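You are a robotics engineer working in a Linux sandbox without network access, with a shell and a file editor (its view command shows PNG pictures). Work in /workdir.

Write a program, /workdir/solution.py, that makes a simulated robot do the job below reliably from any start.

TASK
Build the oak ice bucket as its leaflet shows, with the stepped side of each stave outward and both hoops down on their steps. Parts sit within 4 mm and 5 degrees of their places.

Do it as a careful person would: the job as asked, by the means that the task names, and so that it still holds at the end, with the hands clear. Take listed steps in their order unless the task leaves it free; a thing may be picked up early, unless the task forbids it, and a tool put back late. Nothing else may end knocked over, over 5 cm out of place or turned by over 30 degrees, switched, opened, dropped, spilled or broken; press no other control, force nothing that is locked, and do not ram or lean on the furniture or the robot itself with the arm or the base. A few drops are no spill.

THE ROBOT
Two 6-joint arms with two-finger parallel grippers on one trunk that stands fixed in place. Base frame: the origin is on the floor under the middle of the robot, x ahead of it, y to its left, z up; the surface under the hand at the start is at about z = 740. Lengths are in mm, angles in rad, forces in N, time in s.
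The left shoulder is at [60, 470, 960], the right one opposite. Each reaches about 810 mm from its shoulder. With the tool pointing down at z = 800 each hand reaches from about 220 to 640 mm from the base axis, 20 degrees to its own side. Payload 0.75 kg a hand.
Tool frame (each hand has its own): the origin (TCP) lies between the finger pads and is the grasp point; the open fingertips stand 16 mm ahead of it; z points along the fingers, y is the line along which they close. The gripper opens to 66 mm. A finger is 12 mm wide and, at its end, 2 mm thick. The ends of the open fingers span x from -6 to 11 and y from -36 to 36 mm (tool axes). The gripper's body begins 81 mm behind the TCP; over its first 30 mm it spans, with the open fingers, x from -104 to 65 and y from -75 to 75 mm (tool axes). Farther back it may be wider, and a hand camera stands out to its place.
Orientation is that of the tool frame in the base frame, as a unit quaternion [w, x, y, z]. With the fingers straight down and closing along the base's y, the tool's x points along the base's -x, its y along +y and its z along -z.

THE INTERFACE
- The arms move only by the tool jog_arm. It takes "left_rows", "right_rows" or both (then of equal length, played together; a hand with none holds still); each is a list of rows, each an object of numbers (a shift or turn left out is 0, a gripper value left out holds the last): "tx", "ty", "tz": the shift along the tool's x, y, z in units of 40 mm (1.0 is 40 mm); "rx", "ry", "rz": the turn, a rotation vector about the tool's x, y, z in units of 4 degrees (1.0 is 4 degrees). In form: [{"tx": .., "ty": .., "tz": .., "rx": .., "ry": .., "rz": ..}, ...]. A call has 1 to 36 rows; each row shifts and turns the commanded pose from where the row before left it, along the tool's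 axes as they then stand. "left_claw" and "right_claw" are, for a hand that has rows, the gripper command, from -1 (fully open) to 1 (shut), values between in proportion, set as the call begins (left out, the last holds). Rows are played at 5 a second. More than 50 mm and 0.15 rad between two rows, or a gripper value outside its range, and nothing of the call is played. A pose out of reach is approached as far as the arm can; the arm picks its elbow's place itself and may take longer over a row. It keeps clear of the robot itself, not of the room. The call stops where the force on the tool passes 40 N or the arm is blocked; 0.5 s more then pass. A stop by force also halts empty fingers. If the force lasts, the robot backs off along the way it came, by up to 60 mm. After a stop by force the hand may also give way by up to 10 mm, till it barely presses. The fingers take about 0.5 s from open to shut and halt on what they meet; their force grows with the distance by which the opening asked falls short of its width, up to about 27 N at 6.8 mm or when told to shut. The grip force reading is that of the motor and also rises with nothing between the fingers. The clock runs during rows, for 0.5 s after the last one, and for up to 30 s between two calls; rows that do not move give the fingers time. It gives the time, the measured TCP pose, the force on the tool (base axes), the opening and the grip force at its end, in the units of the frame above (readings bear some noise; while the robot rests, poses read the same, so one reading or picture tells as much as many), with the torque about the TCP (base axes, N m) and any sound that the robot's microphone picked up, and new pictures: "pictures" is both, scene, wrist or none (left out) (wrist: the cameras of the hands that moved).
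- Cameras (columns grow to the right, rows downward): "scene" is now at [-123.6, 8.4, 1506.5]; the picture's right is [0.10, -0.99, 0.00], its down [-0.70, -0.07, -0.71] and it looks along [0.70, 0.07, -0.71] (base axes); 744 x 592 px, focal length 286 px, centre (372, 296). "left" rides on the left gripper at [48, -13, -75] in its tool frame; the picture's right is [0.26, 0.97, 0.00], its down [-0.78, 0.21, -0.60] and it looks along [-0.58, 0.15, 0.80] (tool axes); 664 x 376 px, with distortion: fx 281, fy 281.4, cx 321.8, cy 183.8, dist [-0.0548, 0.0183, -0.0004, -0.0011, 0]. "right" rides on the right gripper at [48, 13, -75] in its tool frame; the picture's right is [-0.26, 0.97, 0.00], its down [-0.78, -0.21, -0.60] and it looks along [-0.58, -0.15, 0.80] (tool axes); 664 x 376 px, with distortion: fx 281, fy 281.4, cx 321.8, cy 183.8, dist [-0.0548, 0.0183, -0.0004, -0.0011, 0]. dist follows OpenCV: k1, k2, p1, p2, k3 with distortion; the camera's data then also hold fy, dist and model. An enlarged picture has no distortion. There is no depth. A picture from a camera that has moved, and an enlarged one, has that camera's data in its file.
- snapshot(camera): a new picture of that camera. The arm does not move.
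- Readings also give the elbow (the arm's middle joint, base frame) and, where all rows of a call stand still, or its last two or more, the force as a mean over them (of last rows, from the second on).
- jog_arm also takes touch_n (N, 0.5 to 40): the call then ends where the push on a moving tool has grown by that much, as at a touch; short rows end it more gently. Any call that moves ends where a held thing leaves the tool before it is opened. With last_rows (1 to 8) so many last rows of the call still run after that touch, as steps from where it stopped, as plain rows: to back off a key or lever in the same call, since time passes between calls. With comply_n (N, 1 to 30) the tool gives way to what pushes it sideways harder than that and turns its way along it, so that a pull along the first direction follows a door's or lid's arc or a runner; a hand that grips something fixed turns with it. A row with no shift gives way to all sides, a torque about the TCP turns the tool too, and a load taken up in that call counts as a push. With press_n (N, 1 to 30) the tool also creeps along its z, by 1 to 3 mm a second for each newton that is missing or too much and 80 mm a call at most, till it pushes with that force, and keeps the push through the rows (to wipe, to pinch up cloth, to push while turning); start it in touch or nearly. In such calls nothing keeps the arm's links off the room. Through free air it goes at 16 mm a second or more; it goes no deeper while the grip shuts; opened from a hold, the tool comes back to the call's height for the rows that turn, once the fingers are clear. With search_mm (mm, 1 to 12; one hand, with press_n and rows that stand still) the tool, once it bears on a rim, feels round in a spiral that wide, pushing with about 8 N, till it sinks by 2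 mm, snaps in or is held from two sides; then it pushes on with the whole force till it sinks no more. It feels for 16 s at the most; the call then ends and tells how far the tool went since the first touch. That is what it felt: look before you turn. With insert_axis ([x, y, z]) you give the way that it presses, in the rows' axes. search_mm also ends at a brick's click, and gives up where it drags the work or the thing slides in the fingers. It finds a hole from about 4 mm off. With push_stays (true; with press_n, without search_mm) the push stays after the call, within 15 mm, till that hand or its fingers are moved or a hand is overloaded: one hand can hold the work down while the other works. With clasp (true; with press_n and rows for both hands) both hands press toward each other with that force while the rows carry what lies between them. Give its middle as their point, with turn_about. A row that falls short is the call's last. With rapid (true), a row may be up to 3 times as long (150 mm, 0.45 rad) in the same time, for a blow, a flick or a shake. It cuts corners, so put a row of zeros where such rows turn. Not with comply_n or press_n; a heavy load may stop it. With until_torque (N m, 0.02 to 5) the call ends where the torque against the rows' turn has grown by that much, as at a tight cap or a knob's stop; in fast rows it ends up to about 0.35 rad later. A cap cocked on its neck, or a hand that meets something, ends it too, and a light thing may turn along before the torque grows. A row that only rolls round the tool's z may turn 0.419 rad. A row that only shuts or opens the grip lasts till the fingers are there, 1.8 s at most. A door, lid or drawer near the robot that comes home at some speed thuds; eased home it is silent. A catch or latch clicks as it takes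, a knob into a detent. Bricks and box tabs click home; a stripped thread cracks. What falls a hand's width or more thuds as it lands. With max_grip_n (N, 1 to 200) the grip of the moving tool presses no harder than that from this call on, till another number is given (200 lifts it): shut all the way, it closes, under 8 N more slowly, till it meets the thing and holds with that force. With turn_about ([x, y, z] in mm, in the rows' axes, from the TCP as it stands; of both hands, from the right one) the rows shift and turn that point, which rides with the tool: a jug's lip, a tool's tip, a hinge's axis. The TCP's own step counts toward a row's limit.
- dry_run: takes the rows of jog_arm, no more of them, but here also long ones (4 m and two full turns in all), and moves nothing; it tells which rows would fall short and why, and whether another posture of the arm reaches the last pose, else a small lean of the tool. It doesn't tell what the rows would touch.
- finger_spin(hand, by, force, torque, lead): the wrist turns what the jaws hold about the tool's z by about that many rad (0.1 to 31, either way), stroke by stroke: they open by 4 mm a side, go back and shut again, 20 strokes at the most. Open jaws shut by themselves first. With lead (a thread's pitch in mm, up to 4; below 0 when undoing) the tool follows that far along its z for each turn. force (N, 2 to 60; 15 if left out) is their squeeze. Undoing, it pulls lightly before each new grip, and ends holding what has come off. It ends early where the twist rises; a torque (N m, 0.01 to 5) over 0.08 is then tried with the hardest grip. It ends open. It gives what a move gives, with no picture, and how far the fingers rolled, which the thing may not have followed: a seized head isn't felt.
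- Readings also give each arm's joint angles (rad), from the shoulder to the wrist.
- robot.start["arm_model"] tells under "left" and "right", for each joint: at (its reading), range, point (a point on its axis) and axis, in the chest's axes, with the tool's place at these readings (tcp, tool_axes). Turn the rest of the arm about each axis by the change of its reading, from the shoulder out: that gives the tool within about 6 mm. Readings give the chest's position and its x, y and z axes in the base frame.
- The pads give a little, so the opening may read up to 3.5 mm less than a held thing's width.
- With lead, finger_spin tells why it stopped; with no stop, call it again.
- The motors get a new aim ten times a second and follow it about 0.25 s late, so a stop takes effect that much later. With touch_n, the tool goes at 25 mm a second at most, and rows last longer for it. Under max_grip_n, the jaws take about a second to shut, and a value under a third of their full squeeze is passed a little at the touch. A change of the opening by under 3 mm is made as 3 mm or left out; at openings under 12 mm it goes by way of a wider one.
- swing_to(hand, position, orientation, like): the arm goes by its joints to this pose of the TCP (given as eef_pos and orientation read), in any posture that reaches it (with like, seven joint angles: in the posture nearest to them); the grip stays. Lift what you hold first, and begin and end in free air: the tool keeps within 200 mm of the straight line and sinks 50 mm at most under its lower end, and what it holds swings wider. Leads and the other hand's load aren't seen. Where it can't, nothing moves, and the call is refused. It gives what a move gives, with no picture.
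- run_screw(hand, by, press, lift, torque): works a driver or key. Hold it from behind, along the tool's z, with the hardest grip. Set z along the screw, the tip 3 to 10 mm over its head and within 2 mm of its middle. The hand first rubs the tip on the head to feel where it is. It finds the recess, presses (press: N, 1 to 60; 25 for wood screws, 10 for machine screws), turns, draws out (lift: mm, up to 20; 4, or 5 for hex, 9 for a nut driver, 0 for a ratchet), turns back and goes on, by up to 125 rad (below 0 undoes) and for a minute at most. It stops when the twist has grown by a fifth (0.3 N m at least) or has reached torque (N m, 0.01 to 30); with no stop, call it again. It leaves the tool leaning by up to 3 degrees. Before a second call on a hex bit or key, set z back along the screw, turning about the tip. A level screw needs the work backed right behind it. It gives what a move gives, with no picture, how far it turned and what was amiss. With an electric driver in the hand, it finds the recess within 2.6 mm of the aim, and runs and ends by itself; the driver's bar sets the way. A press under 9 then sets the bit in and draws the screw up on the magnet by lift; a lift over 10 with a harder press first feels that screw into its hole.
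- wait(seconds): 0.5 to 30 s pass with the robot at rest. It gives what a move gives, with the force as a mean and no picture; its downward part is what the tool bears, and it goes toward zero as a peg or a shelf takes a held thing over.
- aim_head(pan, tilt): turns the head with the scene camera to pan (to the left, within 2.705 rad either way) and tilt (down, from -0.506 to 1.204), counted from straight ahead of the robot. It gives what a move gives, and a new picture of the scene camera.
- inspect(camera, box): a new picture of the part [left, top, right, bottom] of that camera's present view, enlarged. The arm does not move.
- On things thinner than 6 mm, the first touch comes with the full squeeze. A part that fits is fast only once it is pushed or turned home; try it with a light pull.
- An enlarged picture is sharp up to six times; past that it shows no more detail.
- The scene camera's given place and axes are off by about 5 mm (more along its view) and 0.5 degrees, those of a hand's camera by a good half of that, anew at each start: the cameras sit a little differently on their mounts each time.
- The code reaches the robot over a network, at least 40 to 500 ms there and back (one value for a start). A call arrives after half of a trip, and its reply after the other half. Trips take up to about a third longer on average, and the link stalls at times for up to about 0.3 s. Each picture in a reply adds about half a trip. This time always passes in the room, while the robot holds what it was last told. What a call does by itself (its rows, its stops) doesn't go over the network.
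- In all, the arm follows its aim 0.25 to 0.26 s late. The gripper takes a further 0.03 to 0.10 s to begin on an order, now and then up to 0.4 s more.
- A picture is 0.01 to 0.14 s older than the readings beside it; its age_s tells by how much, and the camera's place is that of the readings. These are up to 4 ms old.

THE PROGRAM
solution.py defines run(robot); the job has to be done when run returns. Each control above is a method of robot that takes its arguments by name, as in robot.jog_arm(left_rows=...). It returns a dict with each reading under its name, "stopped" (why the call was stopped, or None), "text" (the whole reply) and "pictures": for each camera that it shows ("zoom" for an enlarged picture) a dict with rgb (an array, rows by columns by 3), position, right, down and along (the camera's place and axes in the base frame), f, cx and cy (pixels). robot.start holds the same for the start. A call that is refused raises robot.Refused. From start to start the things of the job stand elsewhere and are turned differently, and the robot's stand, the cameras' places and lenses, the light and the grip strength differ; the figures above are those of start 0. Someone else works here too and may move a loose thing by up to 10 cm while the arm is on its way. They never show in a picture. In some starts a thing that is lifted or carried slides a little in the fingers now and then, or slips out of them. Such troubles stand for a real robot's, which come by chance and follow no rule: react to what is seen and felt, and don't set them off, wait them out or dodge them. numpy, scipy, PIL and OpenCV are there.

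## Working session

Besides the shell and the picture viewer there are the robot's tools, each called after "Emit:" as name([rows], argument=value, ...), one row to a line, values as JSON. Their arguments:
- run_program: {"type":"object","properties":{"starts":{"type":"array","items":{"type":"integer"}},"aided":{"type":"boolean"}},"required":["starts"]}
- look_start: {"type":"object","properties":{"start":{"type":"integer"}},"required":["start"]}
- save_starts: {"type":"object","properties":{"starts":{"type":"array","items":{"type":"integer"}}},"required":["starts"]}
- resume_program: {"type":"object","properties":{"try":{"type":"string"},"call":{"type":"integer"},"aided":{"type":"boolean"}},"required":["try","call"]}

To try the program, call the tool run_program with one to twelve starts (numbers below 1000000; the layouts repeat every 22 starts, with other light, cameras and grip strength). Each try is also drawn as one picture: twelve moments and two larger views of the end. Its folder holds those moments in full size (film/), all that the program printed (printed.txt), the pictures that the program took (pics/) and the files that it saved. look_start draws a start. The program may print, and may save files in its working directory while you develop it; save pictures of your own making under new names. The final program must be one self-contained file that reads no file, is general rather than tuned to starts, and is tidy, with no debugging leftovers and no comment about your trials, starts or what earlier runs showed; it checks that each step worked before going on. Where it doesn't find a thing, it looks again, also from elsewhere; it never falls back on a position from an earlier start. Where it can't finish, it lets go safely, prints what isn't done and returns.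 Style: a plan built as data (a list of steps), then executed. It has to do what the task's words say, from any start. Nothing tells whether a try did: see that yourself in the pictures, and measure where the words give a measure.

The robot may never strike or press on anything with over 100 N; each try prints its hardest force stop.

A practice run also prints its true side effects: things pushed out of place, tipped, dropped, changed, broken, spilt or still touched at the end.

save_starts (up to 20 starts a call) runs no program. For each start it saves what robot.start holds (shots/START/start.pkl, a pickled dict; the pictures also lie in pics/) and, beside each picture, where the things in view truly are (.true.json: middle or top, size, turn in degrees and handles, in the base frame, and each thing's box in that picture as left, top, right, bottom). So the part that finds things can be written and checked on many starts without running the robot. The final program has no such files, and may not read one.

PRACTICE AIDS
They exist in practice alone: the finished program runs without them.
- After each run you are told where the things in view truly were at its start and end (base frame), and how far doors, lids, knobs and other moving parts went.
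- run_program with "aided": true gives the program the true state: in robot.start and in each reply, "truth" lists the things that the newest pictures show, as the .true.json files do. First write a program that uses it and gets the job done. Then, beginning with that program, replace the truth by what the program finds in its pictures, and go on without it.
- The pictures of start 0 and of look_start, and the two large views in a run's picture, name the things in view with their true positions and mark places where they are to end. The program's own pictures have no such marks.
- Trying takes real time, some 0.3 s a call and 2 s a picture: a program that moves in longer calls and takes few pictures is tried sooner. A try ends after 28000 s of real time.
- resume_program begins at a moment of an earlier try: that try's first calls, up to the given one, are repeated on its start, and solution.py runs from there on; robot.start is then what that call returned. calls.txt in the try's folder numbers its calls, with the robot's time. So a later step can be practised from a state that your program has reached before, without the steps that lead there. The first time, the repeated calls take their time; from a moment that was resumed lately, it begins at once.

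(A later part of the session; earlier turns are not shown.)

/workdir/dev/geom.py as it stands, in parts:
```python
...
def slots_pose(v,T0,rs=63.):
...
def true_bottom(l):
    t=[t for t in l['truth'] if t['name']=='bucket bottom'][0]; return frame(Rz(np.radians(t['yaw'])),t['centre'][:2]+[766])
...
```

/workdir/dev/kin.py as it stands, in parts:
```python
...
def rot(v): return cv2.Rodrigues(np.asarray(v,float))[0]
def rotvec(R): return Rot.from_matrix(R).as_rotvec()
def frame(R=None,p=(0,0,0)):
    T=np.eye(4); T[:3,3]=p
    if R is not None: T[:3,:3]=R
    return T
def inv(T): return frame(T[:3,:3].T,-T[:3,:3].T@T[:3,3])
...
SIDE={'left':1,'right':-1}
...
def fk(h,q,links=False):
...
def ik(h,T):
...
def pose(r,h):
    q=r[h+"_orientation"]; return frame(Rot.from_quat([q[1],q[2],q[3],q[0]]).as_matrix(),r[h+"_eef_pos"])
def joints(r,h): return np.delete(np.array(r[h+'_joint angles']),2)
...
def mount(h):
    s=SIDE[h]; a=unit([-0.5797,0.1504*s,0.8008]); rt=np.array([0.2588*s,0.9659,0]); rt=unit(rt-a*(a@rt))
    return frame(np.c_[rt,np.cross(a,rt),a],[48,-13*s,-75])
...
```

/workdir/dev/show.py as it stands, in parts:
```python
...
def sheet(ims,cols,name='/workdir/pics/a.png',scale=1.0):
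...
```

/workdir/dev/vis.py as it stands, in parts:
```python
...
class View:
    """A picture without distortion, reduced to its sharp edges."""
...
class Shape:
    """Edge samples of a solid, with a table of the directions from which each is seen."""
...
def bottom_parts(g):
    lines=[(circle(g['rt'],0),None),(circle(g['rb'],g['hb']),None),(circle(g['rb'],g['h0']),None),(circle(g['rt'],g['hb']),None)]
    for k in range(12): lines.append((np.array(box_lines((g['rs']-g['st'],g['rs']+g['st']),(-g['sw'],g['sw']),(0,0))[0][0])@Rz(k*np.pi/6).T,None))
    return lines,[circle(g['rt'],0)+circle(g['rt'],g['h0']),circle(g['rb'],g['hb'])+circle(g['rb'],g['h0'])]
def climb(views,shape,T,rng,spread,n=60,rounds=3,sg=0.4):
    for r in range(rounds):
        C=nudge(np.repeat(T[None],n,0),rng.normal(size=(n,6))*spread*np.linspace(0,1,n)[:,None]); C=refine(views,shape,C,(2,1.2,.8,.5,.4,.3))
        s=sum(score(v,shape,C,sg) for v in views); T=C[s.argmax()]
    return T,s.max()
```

```bash
cd /workdir/dev; export OPENBLAS_NUM_THREADS=1; cat > cal.py <<'EOF'
from geom import *
rng=np.random.default_rng(0); S=Shape(*bottom_parts(B)); out={}
for s in (9,13):
    L=pickle.load(open(f'../runs/006_start{s}/log.pkl','rb'))
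    for l in L:
        if l['tag'] in('cal','lash'):
            v=View(l['pic']); T0=true_bottom(l)
            try: T=slots_pose(v,T0,62.)
            except Exception as e: print('fail'); continue
            T,sc=climb([v],S,T,rng,np.array([2,2,2,.02,.02,.01]),30,2); h=l['cam']
            P=pose(l['r'],h); Pt=T0@inv(T)@P; q=joints(l['r'],h)
            if sc>600: out.setdefault((s,h),[]).append(dict(q=q,P=P,Pt=Pt,C=v.pose,Ct=T0@inv(T)@v.pose,tag=l['tag'],cmd=l['cmd'][h],sc=sc))
            if s==9 and h=='left': print(l['tag'],int(sc),'tcp',(Pt[:3,3]-P[:3,3]).round(1),'rot',np.degrees(rotvec(Pt[:3,:3]@P[:3,:3].T)).round(1),'q',q.round(1),'dq',np.degrees(min(ik(h,Pt) or [np.zeros(6)],key=lambda q:abs(q[3]))-q).round(1),'cmd-q',np.degrees(min(ik(h,l['cmd'][h]),key=lambda q:abs(q[3]))-q).round(2))
    if s==9: sheet([l['pic']['rgb'] for l in L if l['tag']=='hand'],2,scale=.8)
pickle.dump(out,open('cal.pkl','wb'))
EOF
python3 cal.py
```

```text
cal 987 tcp [-2.  -0.1 -3. ] rot [ 2.9 -3.3 -3.6] q [0.8 0.5 1.2 0.3 1.2 1.7] dq [ 1.5  0.1 -0.5 -4.2  0.5 -1.4] cmd-q [-0.32  0.11 -0.13  0.64 -0.66  0.14]
cal 1121 tcp [-0.4 -2.3  2.4] rot [ 2.8 -3.5 -2.3] q [ 1.2  0.6  0.9 -0.3  1.4  2.5] dq [ 1.4  1.2 -2.  -3.9  1.7 -2. ] cmd-q [-0.45  0.06 -0.45  0.17  0.17  0.26]
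cal 979 tcp [-0.7 -0.8  0.2] rot [ 2.7 -3.5 -3.2] q [ 1.   0.7  0.9 -0.1  1.4  1.8] dq [ 1.5  0.3 -0.6 -4.1  0.7 -1.7] cmd-q [-0.1   0.28 -0.3   0.82  0.28 -0.55]
cal 1197 tcp [ 0.7 -1.   1.1] rot [ 2.4 -3.1 -4.3] q [ 1.   0.1  1.8 -0.   0.9  0. ] dq [ 1.3  0.1 -0.3 -3.6  0.3 -1.7] cmd-q [-0.38 -1.15  0.42  0.72 -0.38 -0.69]
cal 982 tcp [-8.7 -5.  -3. ] rot [ 2.9 -3.6 -4.3] q [ 0.7 -0.2  2.4  1.3  0.4  0.5] dq [ 2.2 -0.  -0.4 -5.5 -0.9  0.5] cmd-q [-0.34 -0.6   0.32  0.25 -0.02  0.57]
cal 1122 tcp [-7.2 -1.2 -4.7] rot [ 3.  -3.4 -4.1] q [ 0.6 -0.1  2.1  0.9  0.7  0.6] dq [ 1.9 -0.4 -0.  -4.4 -0.5 -0.7] cmd-q [-0.16  0.4  -0.87 -0.8   0.69  0.71]
cal 997 tcp [ 0.8 -2.5  5.5] rot [ 2.  -2.4 -2.2] q [ 1.2  0.6  0.8 -0.4  1.8 -0.9] dq [ 1.1  0.9 -1.7 -3.3  0.9 -2.3] cmd-q [-0.25  0.11 -0.54  0.39  0.27 -0.38]
cal 1015 tcp [-2.7 -8.9  7.9] rot [ 2.6 -3.7 -3.1] q [ 1.5  0.1  1.9 -1.   0.9 -2.5] dq [ 1.3  1.  -1.8 -2.1  1.7 -3.4] cmd-q [-0.05 -1.06 -0.13  0.8  -0.63 -0.82]
cal 1070 tcp [-0.3 -8.5  9.7] rot [ 1.9 -2.5 -3.4] q [ 1.6  0.6  1.4 -0.8  1.5  0.1] dq [ 1.   0.5 -1.2 -3.2  0.7 -2.7] cmd-q [ 0.09 -0.24 -0.42  0.79 -0.15  0.21]
cal 995 tcp [ 0.1 -2.5  2. ] rot [ 3.  -3.3 -3.3] q [ 1.1  0.5  1.2 -0.2  1.2  2.3] dq [ 1.4  0.7 -1.4 -3.8  1.4 -1.8] cmd-q [-0.17 -1.67 -0.45  0.59 -0.34  0.6 ]
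cal 955 tcp [ 0.8 -1.   1.3] rot [ 2.6 -2.4 -3.1] q [ 0.8  0.5  1.  -0.   1.5 -1.4] dq [ 1.3  0.4 -0.9 -3.3  0.7 -1.9] cmd-q [-0.23 -0.12 -0.1   0.65  0.07 -0.26]
cal 920 tcp [ 0.2 -0.6  3.1] rot [ 2.2 -2.4 -2.5] q [ 1.1  0.6  0.8 -0.3  1.5 -1.9] dq [ 1.   0.  -0.1 -2.9  0.2 -2. ] cmd-q [-0.21 -0.07 -0.04  0.26 -0.05 -0.38]
cal 963 tcp [-0.9 -5.7  5.7] rot [ 2.9 -2.7 -2.6] q [ 1.2  0.7  0.9 -0.6  1.5 -1.9] dq [ 1.3  1.5 -2.6 -3.3  1.9 -2.7] cmd-q [-0.16  0.12  0.25  0.2  -0.18 -0.03]
cal 1052 tcp [ 0.9 -1.   2.9] rot [ 2.  -2.4 -2.5] q [ 1.   0.7  0.7 -0.2  1.8 -0.7] dq [ 1.2  0.3 -0.6 -3.2  0.4 -2. ] cmd-q [-0.26 -0.33 -0.54  0.82  0.21  0.34]
cal 942 tcp [-0.1 -0.6 -1.3] rot [ 2.6 -3.2 -2.8] q [0.9 0.8 0.7 0.2 1.7 1.2] dq [ 1.5  0.8 -1.8 -4.1  1.3 -1.7] cmd-q [-0.21 -0.36  0.58  0.64 -0.71  0.29]
cal 1031 tcp [-1.1 -5.4  5.2] rot [ 3.  -2.9 -1.9] q [ 1.3  0.6  0.9 -0.6  1.5 -2.5] dq [ 1.3  2.2 -3.6 -3.4  2.4 -3. ] cmd-q [-0.13 -1.85  0.54  0.45 -0.45 -0.41]
cal 1047 tcp [-0.5 -5.6  4.4] rot [ 2.8 -2.9 -3.8] q [ 1.1  0.3  1.6 -0.6  0.9 -1.9] dq [ 1.2  0.3 -0.7 -3.   0.7 -2.3] cmd-q [-0.26 -1.53  0.72  0.74 -1.02 -0.09]
cal 850 tcp [ 1.2 -1.4  2.2] rot [ 2.9 -2.5 -3.3] q [ 0.9  0.3  1.4 -0.1  1.3 -1.5] dq [ 1.3  0.3 -0.8 -3.1  0.8 -2. ] cmd-q [-0.29 -1.16 -0.47  0.92 -0.07  0.27]
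cal 1103 tcp [-2.9  1.  -6.3] rot [ 2.1 -3.  -3.2] q [0.6 0.7 0.9 0.6 1.6 0.8] dq [ 1.1 -0.2  0.1 -3.6 -0.1 -2.1] cmd-q [-0.16  0.18 -0.03  0.5   0.21  0.02]
cal 1063 tcp [-4.9 -1.6 -4.6] rot [ 3.5 -3.5 -3.6] q [ 0.7 -0.1  1.9  0.6  0.8  1.6] dq [ 1.8 -0.  -0.2 -4.6  0.1 -0.7] cmd-q [ 0.3  -0.8   0.47 -0.04 -0.5   0.48]
cal 912 tcp [ 2.5 -6.2  6.1] rot [ 1.8 -3.1 -3.6] q [ 1.2  0.2  1.5  2.6 -1.1  1.3] dq [   0.8    0.2   -0.5 -182.7  130.  -182.7] cmd-q [  -0.27    0.16   -0.71 -178.74  130.84 -180.83]
cal 1067 tcp [-3.   0.8 -4.6] rot [ 2.8 -3.5 -3.6] q [0.8 0.2 1.5 0.4 1.  1.7] dq [ 1.4 -0.2  0.3 -4.  -0.1 -1.6] cmd-q [-0.15  0.36 -0.06  0.19  0.33 -0.13]
lash 946 tcp [-2.8  1.  -4.4] rot [ 2.7 -3.4 -3.7] q [0.8 0.3 1.5 0.4 1.  1.7] dq [ 1.3 -0.2  0.2 -3.8 -0.  -1.8] cmd-q [ 0.02 -1.02 -0.58  0.08 -0.36 -0.18]
lash 1080 tcp [-3.1  1.1 -4.6] rot [ 2.8 -3.6 -3.5] q [0.8 0.2 1.5 0.4 1.  1.7] dq [ 1.4 -0.4  0.6 -4.  -0.3 -1.7] cmd-q [0.02 0.19 0.74 0.77 0.04 0.1 ]
lash 945 tcp [-3.   0.8 -4.7] rot [ 2.8 -3.5 -3.7] q [0.8 0.3 1.5 0.4 1.  1.7] dq [ 1.4 -0.3  0.4 -4.  -0.2 -1.7] cmd-q [-0.09 -1.24 -0.29  0.19 -0.47  0.1 ]
lash 1055 tcp [-3.2  0.7 -4.4] rot [ 2.9 -3.5 -3.5] q [0.8 0.2 1.5 0.4 1.  1.7] dq [ 1.4 -0.2  0.4 -3.9 -0.1 -1.6] cmd-q [0.13 0.3  0.34 0.48 0.21 0.5 ]
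```

View /workdir/pics/a.png

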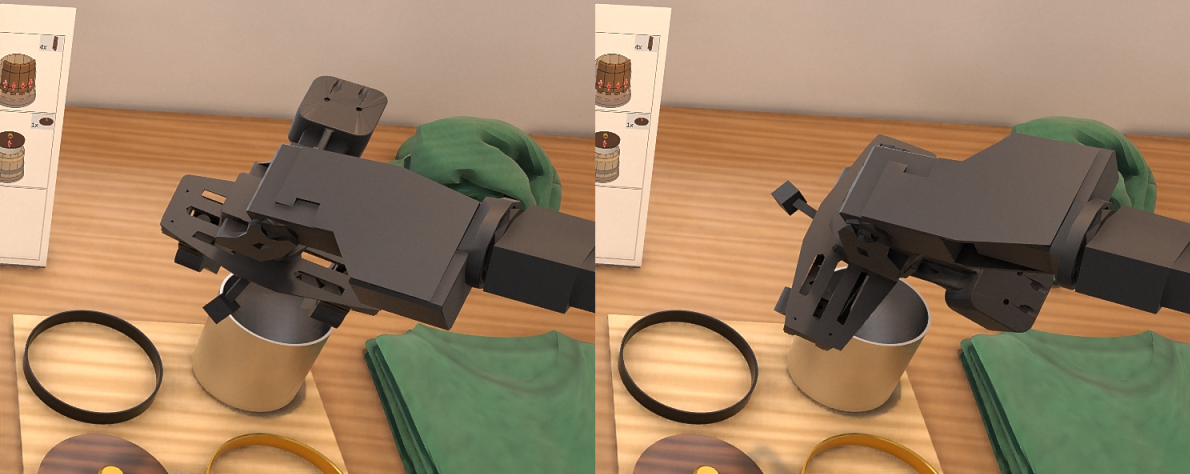

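```bash
cd /workdir/dev; export OPENBLAS_NUM_THREADS=1; cat > cal2.py <<'EOF'
from kin import *
import pickle
from scipy.optimize import least_squares
D=pickle.load(open('cal.pkl','rb'))
def grav(h,q):
    T,P,A=fk(h,q,True); m=[(0.8,(P[1]+P[2])/2,2),(0.7,(P[2]+P[3])/2,3),(0.8,T[:3,3]-120*T[:3,2]-12*T[:3,0],6)]
    return np.array([sum(np.cross(c-P[j],[0,0,-9.81e-3*w])@A[j] for w,c,n in m if j<n) for j in range(6)])
for (s,h),L in D.items():
    for l in L: l['q']=min(ik(h,l['P']),key=lambda q:np.abs(q-l['q']).sum()); l['g']=grav(h,l['q']); l['e']=min(ik(h,l['cmd']),key=lambda q:np.abs(q-l['q']).sum())-l['q']
    M0=np.mean([inv(l['P'])@l['C'] for l in L],0); print(s,h,len(L),M0[:3,3],np.std([(inv(l['P'])@l['C'])[:3,3] for l in L],0),np.degrees(rotvec(mount(h)[:3,:3].T@M0[:3,:3])))
    for name,use in (('off+mount',(0,0,0)),('+flex',(1,0,0)),('+lash',(1,1,0)),('+fric',(1,0,1))):
        def res(x,prior=True):
            r=[]
            for l in L:
                q=l['q']+x[:6]+use[0]*x[12:18]*l['g']+use[1]*x[18:24]*np.tanh(l['g']/.05)+use[2]*x[18:24]*l['e']*30
                C=fk(h,q)@inv(l['P'])@l['C']@frame(rot(x[9:12]),x[6:9]); W=frame(None,[408,8,766]); Ct=W@frame(Rz(x[27]),x[24:27])@inv(W)@l['Ct']
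                E=inv(W)@C@inv(Ct)@W; r.append(np.r_[E[:3,3],np.degrees(rotvec(E[:3,:3]))*3])
            return np.r_[np.ravel(r),x/np.r_[[.06]*6,[3]*3,[.006]*3,[.02]*6,[.01]*6,.4,.4,.4,.006]*.7] if prior else np.array(r)
        x=least_squares(res,np.zeros(28),x_scale=np.r_[[.01]*6,[1]*3,[.01]*15,1,1,1,.01]).x; r=res(x,False)
        print('  ',name,'rms',r[:,:3].std(0),r[:,3:].std(0)/3,'off',np.degrees(x[:6]),'mount',x[6:9],np.degrees(x[9:12]))
        if use[0]: print('      flex',np.degrees(x[12:18]),'x',np.degrees(x[18:24]))
    e=np.degrees([l['e'] for l in L]); print('   cmd-q mean',e.mean(0),'sd',e.std(0),'g',np.mean([l['g'] for l in L],0))
EOF
python3 cal2.py
```

```text
9 left 26 [ 50.14 -12.85 -73.79] [0.37 0.35 0.44] [0.16 0.17 0.15]
   off+mount rms [0.35 0.41 0.4 ] [0.2  0.13 0.05] off [ 1.14  0.22 -0.38 -3.36  0.46 -2.51] mount [ 0.81 -0.22 -0.06] [-0.34 -0.01  0.02]
   +flex rms [0.32 0.36 0.42] [0.2  0.13 0.04] off [ 1.13  0.53 -0.17 -3.34  0.49 -2.55] mount [ 0.85 -0.17 -0.2 ] [-0.34 -0.01  0.02]
      flex [ 0.   -0.03 -0.1  -0.09  0.06 -0.4 ] x [ 0. -0. -0.  0. -0.  0.]
   +lash rms [0.33 0.31 0.42] [0.2  0.13 0.04] off [ 1.14  0.49 -0.16 -3.35  0.49 -2.52] mount [ 0.83 -0.15 -0.23] [-0.34 -0.01  0.02]
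      flex [ 0.   -0.03 -0.1  -0.02  0.39  0.1 ] x [-0.    0.01 -0.   -0.02 -0.07 -0.09]
   +fric rms [0.34 0.35 0.42] [0.2  0.12 0.04] off [ 1.14  0.49 -0.28 -3.36  0.48 -2.54] mount [ 0.83 -0.17 -0.18] [-0.33 -0.01  0.02]
      flex [ 0.   -0.03 -0.06 -0.07 -0.02 -0.29] x [ 0.06 -0.03  0.02  0.03 -0.01 -0.05]
   cmd-q mean [-0.16 -0.31 -0.14  0.53 -0.15 -0.09] sd [0.17 0.67 0.47 0.38 0.4  0.39] g [0.   6.43 3.43 0.04 0.09 0.02]
9 right 26 [ 48.47  12.69 -75.01] [0.35 0.4  0.56] [ 0.16 -0.16 -0.09]
   off+mount rms [0.42 0.52 0.86] [0.31 0.41 0.05] off [-0.98  0.21 -0.47  0.84  2.54  1.23] mount [-1.42  0.31  0.5 ] [-0.05 -0.05 -0.04]
   +flex rms [0.46 0.45 0.85] [0.31 0.41 0.05] off [-0.97  0.48 -0.27  0.82  2.55  1.26] mount [-1.41  0.28  0.43] [-0.06 -0.06 -0.04]
      flex [-0.   -0.03 -0.09 -0.06 -0.07 -0.1 ] x [-0. -0. -0.  0.  0. -0.]
   +lash rms [0.42 0.41 0.84] [0.31 0.41 0.06] off [-0.97  0.43 -0.36  0.83  2.56  1.24] mount [-1.37  0.32  0.42] [-0.07 -0.06 -0.03]
      flex [-0.   -0.02 -0.06  0.14  0.32  0.05] x [-0.    0.01 -0.01 -0.07 -0.09 -0.04]
   +fric rms [0.46 0.45 0.77] [0.31 0.41 0.07] off [-0.96  0.49 -0.41  0.82  2.55  1.28] mount [-1.4   0.33  0.37] [-0.07 -0.05 -0.04]
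      flex [ 0.   -0.03 -0.04 -0.02 -0.16 -0.1 ] x [ 0.   -0.05  0.01 -0.13  0.05 -0.25]
   cmd-q mean [ 0.03 -0.31 -0.01  0.05 -0.09  0.06] sd [0.18 0.8  0.54 0.46 0.39 0.39] g [0.   6.93 3.35 0.04 0.06 0.01]
13 left 26 [ 50.25 -12.75 -73.81] [0.34 0.34 0.58] [0.14 0.19 0.22]
   off+mount rms [0.53 0.32 0.59] [0.14 0.2  0.06] off [-0.13 -0.19  0.22  1.29 -1.27 -0.59] mount [ 0.49  4.29 -0.38] [-0.09 -0.14 -0.09]
   +flex rms [0.55 0.4  0.38] [0.16 0.21 0.08] off [-0.14 -0.9  -0.25  1.3  -1.44 -0.61] mount [ 0.5   4.44 -0.47] [-0.06 -0.15 -0.09]
      flex [ 0.    0.07  0.25  0.08 -0.34 -0.71] x [-0. -0. -0.  0. -0. -0.]
   +lash rms [0.53 0.39 0.4 ] [0.17 0.2  0.08] off [-0.14 -0.87 -0.26  1.3  -1.47 -0.6 ] mount [ 0.53  4.54 -0.67] [-0.07 -0.15 -0.09]
      flex [-0.    0.07  0.27  0.2  -0.22  0.03] x [ 0.   -0.02 -0.01 -0.04 -0.04 -0.19]
   +fric rms [0.49 0.42 0.39] [0.16 0.21 0.08] off [-0.14 -0.93 -0.31  1.33 -1.44 -0.6 ] mount [ 0.51  4.43 -0.45] [-0.07 -0.15 -0.09]
      flex [-0.    0.07  0.27  0.07 -0.36 -0.63] x [-0.02 -0.02 -0.03 -0.14 -0.01  0.01]
   cmd-q mean [-0.02 -0.94  0.49  0.43 -0.38 -0.13] sd [0.15 0.82 0.63 0.31 0.42 0.38] g [0.   7.11 3.37 0.   0.04 0.01]
13 right 24 [ 48.64  12.63 -74.98] [0.42 0.52 0.57] [ 0.18 -0.14 -0.02]
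   off+mount rms [0.21 0.28 0.34] [0.12 0.2  0.05] off [-0.37 -0.03 -0.08  1.17  0.06  4.12] mount [0.19 0.08 0.04] [0.15 0.   0.05]
   +flex rms [0.2  0.28 0.31] [0.12 0.19 0.05] off [-0.35 -0.03 -0.19  1.15  0.06  4.12] mount [ 0.2   0.2  -0.21] [0.14 0.   0.05]
      flex [-0.    0.01  0.03 -0.1  -0.02 -0.6 ] x [-0.  0. -0. -0. -0.  0.]
   +lash rms [0.21 0.29 0.31] [0.12 0.18 0.05] off [-0.35 -0.03 -0.21  1.15  0.06  4.12] mount [ 0.2   0.2  -0.23] [0.14 0.   0.05]
      flex [ 0.    0.    0.04 -0.04  0.01 -0.02] x [ 0.   -0.   -0.01 -0.02 -0.01 -0.09]
   +fric rms [0.21 0.24 0.31] [0.12 0.18 0.05] off [-0.36 -0.02 -0.17  1.14  0.06  4.11] mount [ 0.18  0.19 -0.22] [0.13 0.01 0.05]
      flex [-0.    0.    0.02 -0.06 -0.06 -0.53] x [-0.    0.01 -0.01 -0.14  0.04 -0.02]
   cmd-q mean [ 0.04 -0.37  0.07 -0.34 -0.24  0.24] sd [0.23 0.76 0.59 0.42 0.37 0.44] g [ 0.    6.29  3.29 -0.12  0.07 -0.  ]
```

```bash
cd /workdir/dev; export OPENBLAS_NUM_THREADS=1; cat > cal3.py <<'EOF'
from kin import *
import pickle
from scipy.optimize import least_squares
D=pickle.load(open('cal.pkl','rb'))
def grav(h,q):
    T,P,A=fk(h,q,True); m=[(0.8,(P[1]+P[2])/2,2),(0.7,(P[2]+P[3])/2,3),(0.8,T[:3,3]-120*T[:3,2]-12*T[:3,0],6)]
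    return np.array([sum(np.cross(c-P[j],[0,0,-9.81e-3*w])@A[j] for w,c,n in m if j<n) for j in range(6)])
near=lambda h,P,q0:min(ik(h,P),key=lambda q:np.abs(q-q0).sum())
for (s,h),L in D.items():
    M0=np.mean([inv(fk(h,l['q']))@l['C'] for l in L],0); M0[:3,:3]=Rot.from_matrix(M0[:3,:3]).as_matrix()
    print(s,h,'sd C vs fk(q)',np.std([(inv(fk(h,l['q']))@l['C'])[:3,3] for l in L],0),'P vs fk(q)',np.std([(inv(fk(h,l['q']))@l['P'])[:3,3] for l in L],0),np.mean([l['P'][:3,3]-fk(h,l['q'])[:3,3] for l in L],0))
    for name in ('C','P','q'):
        Q=[{'C':near(h,l['C']@inv(M0),l['q']),'P':near(h,l['P'],l['q']),'q':l['q']}[name] for l in L]
        def res(x,prior=True):
            r=[]
            for l,q in zip(L,Q):
                C=fk(h,q+x[:6])@M0@frame(rot(x[9:12]),x[6:9]); W=frame(None,[408,8,766]); Ct=W@frame(Rz(x[15]),x[12:15])@inv(W)@l['Ct']
                E=inv(W)@C@inv(Ct)@W; r.append(np.r_[E[:3,3],np.degrees(rotvec(E[:3,:3]))*2])
            return np.r_[np.ravel(r),x/np.r_[[.06]*6,[3]*3,[.006]*3,.4,.4,.4,.006]*.5] if prior else np.array(r)
        x=least_squares(res,np.zeros(16),x_scale=np.r_[[.01]*6,[1]*3,[.01]*3,1,1,1,.01],loss='soft_l1').x; r=res(x,False)
        print('  ',name,'mad',1.48*np.median(abs(r),0)/[1,1,1,2,2,2],'off',np.degrees(x[:6]),'mount',(M0@frame(None,x[6:9]))[:3,3])
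for s in (9,13):
    L=[l for l in pickle.load(open(f'../runs/006_start{s}/log.pkl','rb')) if l['tag'] in ('cal',)]
    for h in SIDE:
        K=[l for l in L if l['cam']==h]; q=np.array([joints(l['r'],h) for l in K]); c=np.array([near(h,l['cmd'][h],a) for l,a in zip(K,q)]); g=np.array([grav(h,a) for a in q])[1:]
        e=np.degrees(c-q)[1:]; d=np.diff(c,axis=0)
        print(s,h)
        for j in range(6):
            ok=abs(d[:,j])>.04; sg=np.sign(d[ok,j]); A=np.c_[sg*0+1,sg,g[ok,j]-g[ok,j].mean(),sg*(abs(g[ok,j])-abs(g[ok,j]).mean())][:,:4 if j else 2]; w=np.linalg.lstsq(A,e[ok,j],rcond=None)[0]
            print('    j',j,'bias,lag,/g,lag/g',w,'res %.2f'%(e[ok,j]-A@w).std())
EOF
python3 cal3.py
```

```text
9 left sd C vs fk(q) [0.4  0.44 0.6 ] P vs fk(q) [0.26 0.32 0.35] [-0.23  0.36  0.43]
   C mad [0.29 0.41 0.45 0.24 0.21 0.04] off [ 1.11  0.19 -0.33 -3.35  0.47 -2.51] mount [ 50.64 -12.17 -74.54]
   P mad [0.85 0.69 0.85 0.25 0.2  0.13] off [ 1.13  0.12 -0.14 -3.38  0.42 -2.49] mount [ 50.73 -12.33 -74.16]
   q mad [0.89 0.94 0.87 0.25 0.23 0.14] off [ 1.14  0.1  -0.13 -3.39  0.4  -2.45] mount [ 50.72 -12.42 -74.52]
9 right sd C vs fk(q) [0.53 0.5  0.57] P vs fk(q) [0.3  0.35 0.38] [-0.25 -0.36  0.4 ]
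   C mad [0.54 0.34 0.47 0.14 0.2  0.06] off [-1.    0.12 -0.38  0.84  2.54  1.2 ] mount [ 48.59  11.12 -75.18]
   P mad [0.56 1.12 1.31 0.19 0.21 0.12] off [-1.01 -0.01 -0.22  0.88  2.51  1.2 ] mount [ 48.61  10.96 -74.64]
   q mad [0.96 1.   1.03 0.17 0.26 0.07] off [-1.   -0.08 -0.16  0.88  2.49  1.2 ] mount [ 48.69  10.99 -74.67]
13 left sd C vs fk(q) [0.44 0.44 0.57] P vs fk(q) [0.32 0.34 0.45] [-0.23  0.33  0.39]
   C mad [0.21 0.22 0.44 0.11 0.34 0.04] off [-0.01  0.   -0.06  1.32 -1.23 -0.57] mount [ 47.29 -11.62 -76.72]
   P mad [0.79 0.59 0.4  0.19 0.35 0.1 ] off [-0.04 -0.14  0.15  1.26 -1.27 -0.6 ] mount [ 47.45 -11.56 -76.23]
   q mad [0.56 0.68 0.53 0.17 0.38 0.1 ] off [-0.09 -0.26  0.33  1.31 -1.32 -0.64] mount [ 47.53 -11.62 -76.55]
13 right sd C vs fk(q) [0.53 0.6  0.54] P vs fk(q) [0.36 0.33 0.21] [-0.27 -0.41  0.46]
   C mad [0.1  0.28 0.32 0.11 0.19 0.06] off [-0.37 -0.   -0.09  1.19  0.06  4.11] mount [ 48.58  12.77 -75.64]
   P mad [0.85 0.77 0.62 0.22 0.34 0.09] off [-0.44 -0.12 -0.    1.23  0.04  3.97] mount [ 48.51  12.68 -74.16]
   q mad [0.64 0.58 0.77 0.22 0.34 0.08] off [-0.43 -0.2   0.05  1.21  0.05  4.02] mount [ 48.53  12.74 -74.48]
9 left
    j 0 bias,lag,/g,lag/g [-0.17  0.05] res 0.15
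    j 1 bias,lag,/g,lag/g [-0.65  0.8  -0.19  0.09] res 0.16
    j 2 bias,lag,/g,lag/g [-0.07  0.35  0.03  0.1 ] res 0.28
    j 3 bias,lag,/g,lag/g [ 0.44  0.31  1.14 -0.42] res 0.24
    j 4 bias,lag,/g,lag/g [-0.1   0.27  0.32  0.45] res 0.29
    j 5 bias,lag,/g,lag/g [-0.16  0.42  1.57  5.11] res 0.21
9 right
    j 0 bias,lag,/g,lag/g [0.09 0.01] res 0.15
    j 1 bias,lag,/g,lag/g [-0.3   0.95 -0.39 -0.12] res 0.24
    j 2 bias,lag,/g,lag/g [ 0.18  0.23 -1.07  1.18] res 0.36
    j 3 bias,lag,/g,lag/g [-0.07  0.39  1.49  0.29] res 0.18
    j 4 bias,lag,/g,lag/g [-0.14  0.16  0.56  0.37] res 0.24
    j 5 bias,lag,/g,lag/g [0.08 0.34 0.24 3.68] res 0.27
13 left
    j 0 bias,lag,/g,lag/g [-0.01  0.09] res 0.11
    j 1 bias,lag,/g,lag/g [-0.95  0.95 -0.34 -0.05] res 0.35
    j 2 bias,lag,/g,lag/g [ 0.59  0.31  0.42 -0.09] res 0.62
    j 3 bias,lag,/g,lag/g [ 0.4   0.28  0.21 -0.32] res 0.15
    j 4 bias,lag,/g,lag/g [-0.31  0.19  0.06  1.03] res 0.35
    j 5 bias,lag,/g,lag/g [-0.07  0.31 -2.63 -1.59] res 0.30
13 right
    j 0 bias,lag,/g,lag/g [0.02 0.13] res 0.22
    j 1 bias,lag,/g,lag/g [-0.4   0.85 -0.24 -0.  ] res 0.25
    j 2 bias,lag,/g,lag/g [ 0.4   0.04 -1.56  2.2 ] res 0.49
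    j 3 bias,lag,/g,lag/g [-0.39  0.29  0.85  1.06] res 0.31
    j 4 bias,lag,/g,lag/g [-0.29  0.18  0.68 -0.32] res 0.18
    j 5 bias,lag,/g,lag/g [ 0.33  0.19 -7.45 -8.8 ] res 0.36
```

```bash
cd /workdir; ls dev runs; cat dev/kin.py
```

```text
dev:
__pycache__
cal.pkl
cal.py
cal2.py
cal3.py
det.py
edge0.py
geom.py
geom2.py
kin.py
show.py
vis.py

runs:
002_start1
003_start0
004_start0
005_start0
005_start1
005_start2
005_start3
006_start13
006_start9
import numpy as np, cv2
from scipy.spatial.transform import Rotation as Rot
np.set_printoptions(precision=2,suppress=True,linewidth=200)
def rot(v): return cv2.Rodrigues(np.asarray(v,float))[0]
def rotvec(R): return Rot.from_matrix(R).as_rotvec()
def frame(R=None,p=(0,0,0)):
    T=np.eye(4); T[:3,3]=p
    if R is not None: T[:3,:3]=R
    return T
def inv(T): return frame(T[:3,:3].T,-T[:3,:3].T@T[:3,3])
def unit(v): v=np.asarray(v,float); return v/np.linalg.norm(v)
def tf(T,P): return np.asarray(P,float)@T[:3,:3].T+T[:3,3]
Rx=lambda a: rot([a,0,0]); Ry=lambda a: rot([0,a,0]); Rz=lambda a: rot([0,0,a])
SIDE={'left':1,'right':-1}
UP=np.hypot(60,300); BEND=np.arctan2(60,300); FORE=300.; HAND=200.
LO=np.array([-3.05,-1.81,0.035,-3.05,-1.83,-3.05]); HI=np.array([3.05,1.22,3.10,3.05,2.19,3.05])
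def fk(h,q,links=False):
    s=SIDE[h]; S=np.array([60,470*s,960.])
    R1=Rz(-s*q[0]); R2=R1@Ry(q[1]); E=S+R2@[60,0,300]; R3=R2@Ry(q[2]-np.pi/2); W=E+R3@[FORE,0,0]
    R4=R3@Rx(-s*q[3]); R5=R4@Ry(q[4]); R6=R5@Rx(-s*q[5])
    R=R6@np.array([[0,0,1],[0,1,0],[-1,0,0.]]).T.T
    R=np.c_[-R6[:,2],R6[:,1],R6[:,0]]
    T=frame(R,W+HAND*R[:,2])
    if links: return T,np.array([S,S,E,W,W,W]),np.array([-s*R1[:,2],R1[:,1],R1[:,1],-s*R3[:,0],R4[:,1],-s*R5[:,0]])
    return T
def ik(h,T):
    s=SIDE[h]; d=T[:3,3]-HAND*T[:3,2]-[60,470*s,960.]
    D=np.linalg.norm(d)
    if D>UP+FORE-1: return []
    a=np.arctan2(d[1],d[0]); el=np.arctan2(d[2],np.hypot(d[0],d[1]))
    q2=np.pi/2-el-np.arccos(np.clip((UP**2+D*D-FORE**2)/(2*UP*D),-1,1))-BEND
    q3=np.arccos(np.clip((D*D-UP**2-FORE**2)/(2*UP*FORE),-1,1))+BEND
    M=(Rz(a)@Ry(q2+q3-np.pi/2)).T@np.c_[T[:3,2],T[:3,1],-T[:3,0]]
    out=[]
    for g in (1,-1):
        q5=g*np.arccos(np.clip(M[0,0],-1,1)); q4=np.arctan2(g*M[1,0],-g*M[2,0]); q6=np.arctan2(g*M[0,1],g*M[0,2])
        q=np.array([-s*a,q2,q3,-s*q4,q5,-s*q6])
        if (q>LO).all() and (q<HI).all(): out.append(q)
    return out
def pose(r,h):
    q=r[h+"_orientation"]; return frame(Rot.from_quat([q[1],q[2],q[3],q[0]]).as_matrix(),r[h+"_eef_pos"])
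def joints(r,h): return np.delete(np.array(r[h+'_joint angles']),2)
def row(A,B):
    D=inv(A)@B; t=D[:3,3]/40; w=rotvec(D[:3,:3])/np.radians(4)
    return dict(zip(('tx','ty','tz','rx','ry','rz'),map(float,np.r_[t,w])))
def line(A,B,step=35,rstep=0.12,n=None):
    rv=rotvec(A[:3,:3].T@B[:3,:3]); d=B[:3,3]-A[:3,3]
    n=n or max(1,int(np.ceil(max(np.linalg.norm(d)/step,np.linalg.norm(rv)/rstep))))
    return [frame(A[:3,:3]@rot(rv*i/n),A[:3,3]+d*i/n) for i in range(1,n+1)]
def mount(h):
    s=SIDE[h]; a=unit([-0.5797,0.1504*s,0.8008]); rt=np.array([0.2588*s,0.9659,0]); rt=unit(rt-a*(a@rt))
    return frame(np.c_[rt,np.cross(a,rt),a],[48,-13*s,-75])
def cam_pose(p):
    R=np.c_[p['right'],p['down'],p['along']]; U,_,V=np.linalg.svd(R); return frame(U@V,p['position'])
def project(p,P,C=None):
    C=cam_pose(p) if C is None else C
    X=tf(inv(C),P); u=X[...,:2]/X[...,2:]
    if 'dist' in p:
        k1,k2,p1,p2,_=p['dist']; x,y=u[...,0],u[...,1]; r=x*x+y*y; g=1+k1*r+k2*r*r
        u=np.stack([x*g+2*p1*x*y+p2*(r+2*x*x),y*g+p1*(r+2*y*y)+2*p2*x*y],-1)
    return u*[p['f'],p.get('fy',p['f'])]+[p['cx'],p['cy']]
def aim(h,eye,target,down,up_deg=14):
    z=unit(np.asarray(target,float)-eye); y=np.asarray(down,float); y=unit(y-z*(y@z))
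    return frame(np.c_[np.cross(y,z),y,z]@Rx(-np.radians(up_deg)),eye)@inv(mount(h))
class Bot:
    def __init__(s,robot):
        s.robot=robot; s.r=robot.start; s.cmd={h:pose(s.r,h) for h in SIDE}; s.log=[]
    def play(s,paths,**kw):
        n=max(len(p) for p in paths.values())
        for i in range(0,n,36):
            a={}
            for h,p in paths.items():
                p=(list(p)+[p[-1]]*n)[:n][i:i+36]; a[h+'_rows']=[row(A,B) for A,B in zip([s.cmd[h]]+p,p)]; s.cmd[h]=p[-1]
            s.r=s.robot.jog_arm(**a,**kw)
            if s.r['stopped']:
                print('STOP',s.r['stopped'])
                for h in paths: s.cmd[h]=pose(s.r,h)
                break
        return s.r
    def go(s,step=35,kw={},**t): return s.play({h:line(s.cmd[h],T,step) for h,T in t.items()},**kw)
    def jpath(s,h,T):
        q0=min(ik(h,s.cmd[h]),key=lambda q:np.abs(q-joints(s.r,h)).sum()); q1=min(ik(h,T),key=lambda q:np.abs(q-q0).sum()) if T.ndim==2 else T
        n=1
        while True:
            P=[fk(h,q0+(q1-q0)*i/n) for i in range(n+1)]
            if np.abs(q1-q0).max()/n<0.2 and all(np.linalg.norm(A[:3,3]-B[:3,3])<45 and np.linalg.norm(rotvec(A[:3,:3].T@B[:3,:3]))<0.14 for A,B in zip(P,P[1:])): return P[1:]
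            n+=1
    def swing(s,kw={},**t): return s.play({h:s.jpath(h,T) for h,T in t.items()},**kw)
    def zoom(s,cam,box,**tag):
        r=s.robot.inspect(camera=cam,box=[int(b) for b in box]); p=r['pictures']['zoom']
        s.log.append(dict(cam=cam,pic=p,r={k:v for k,v in s.r.items() if k not in('pictures','text')},cmd=dict(s.cmd),truth=r.get('truth'),**tag)); return p
```

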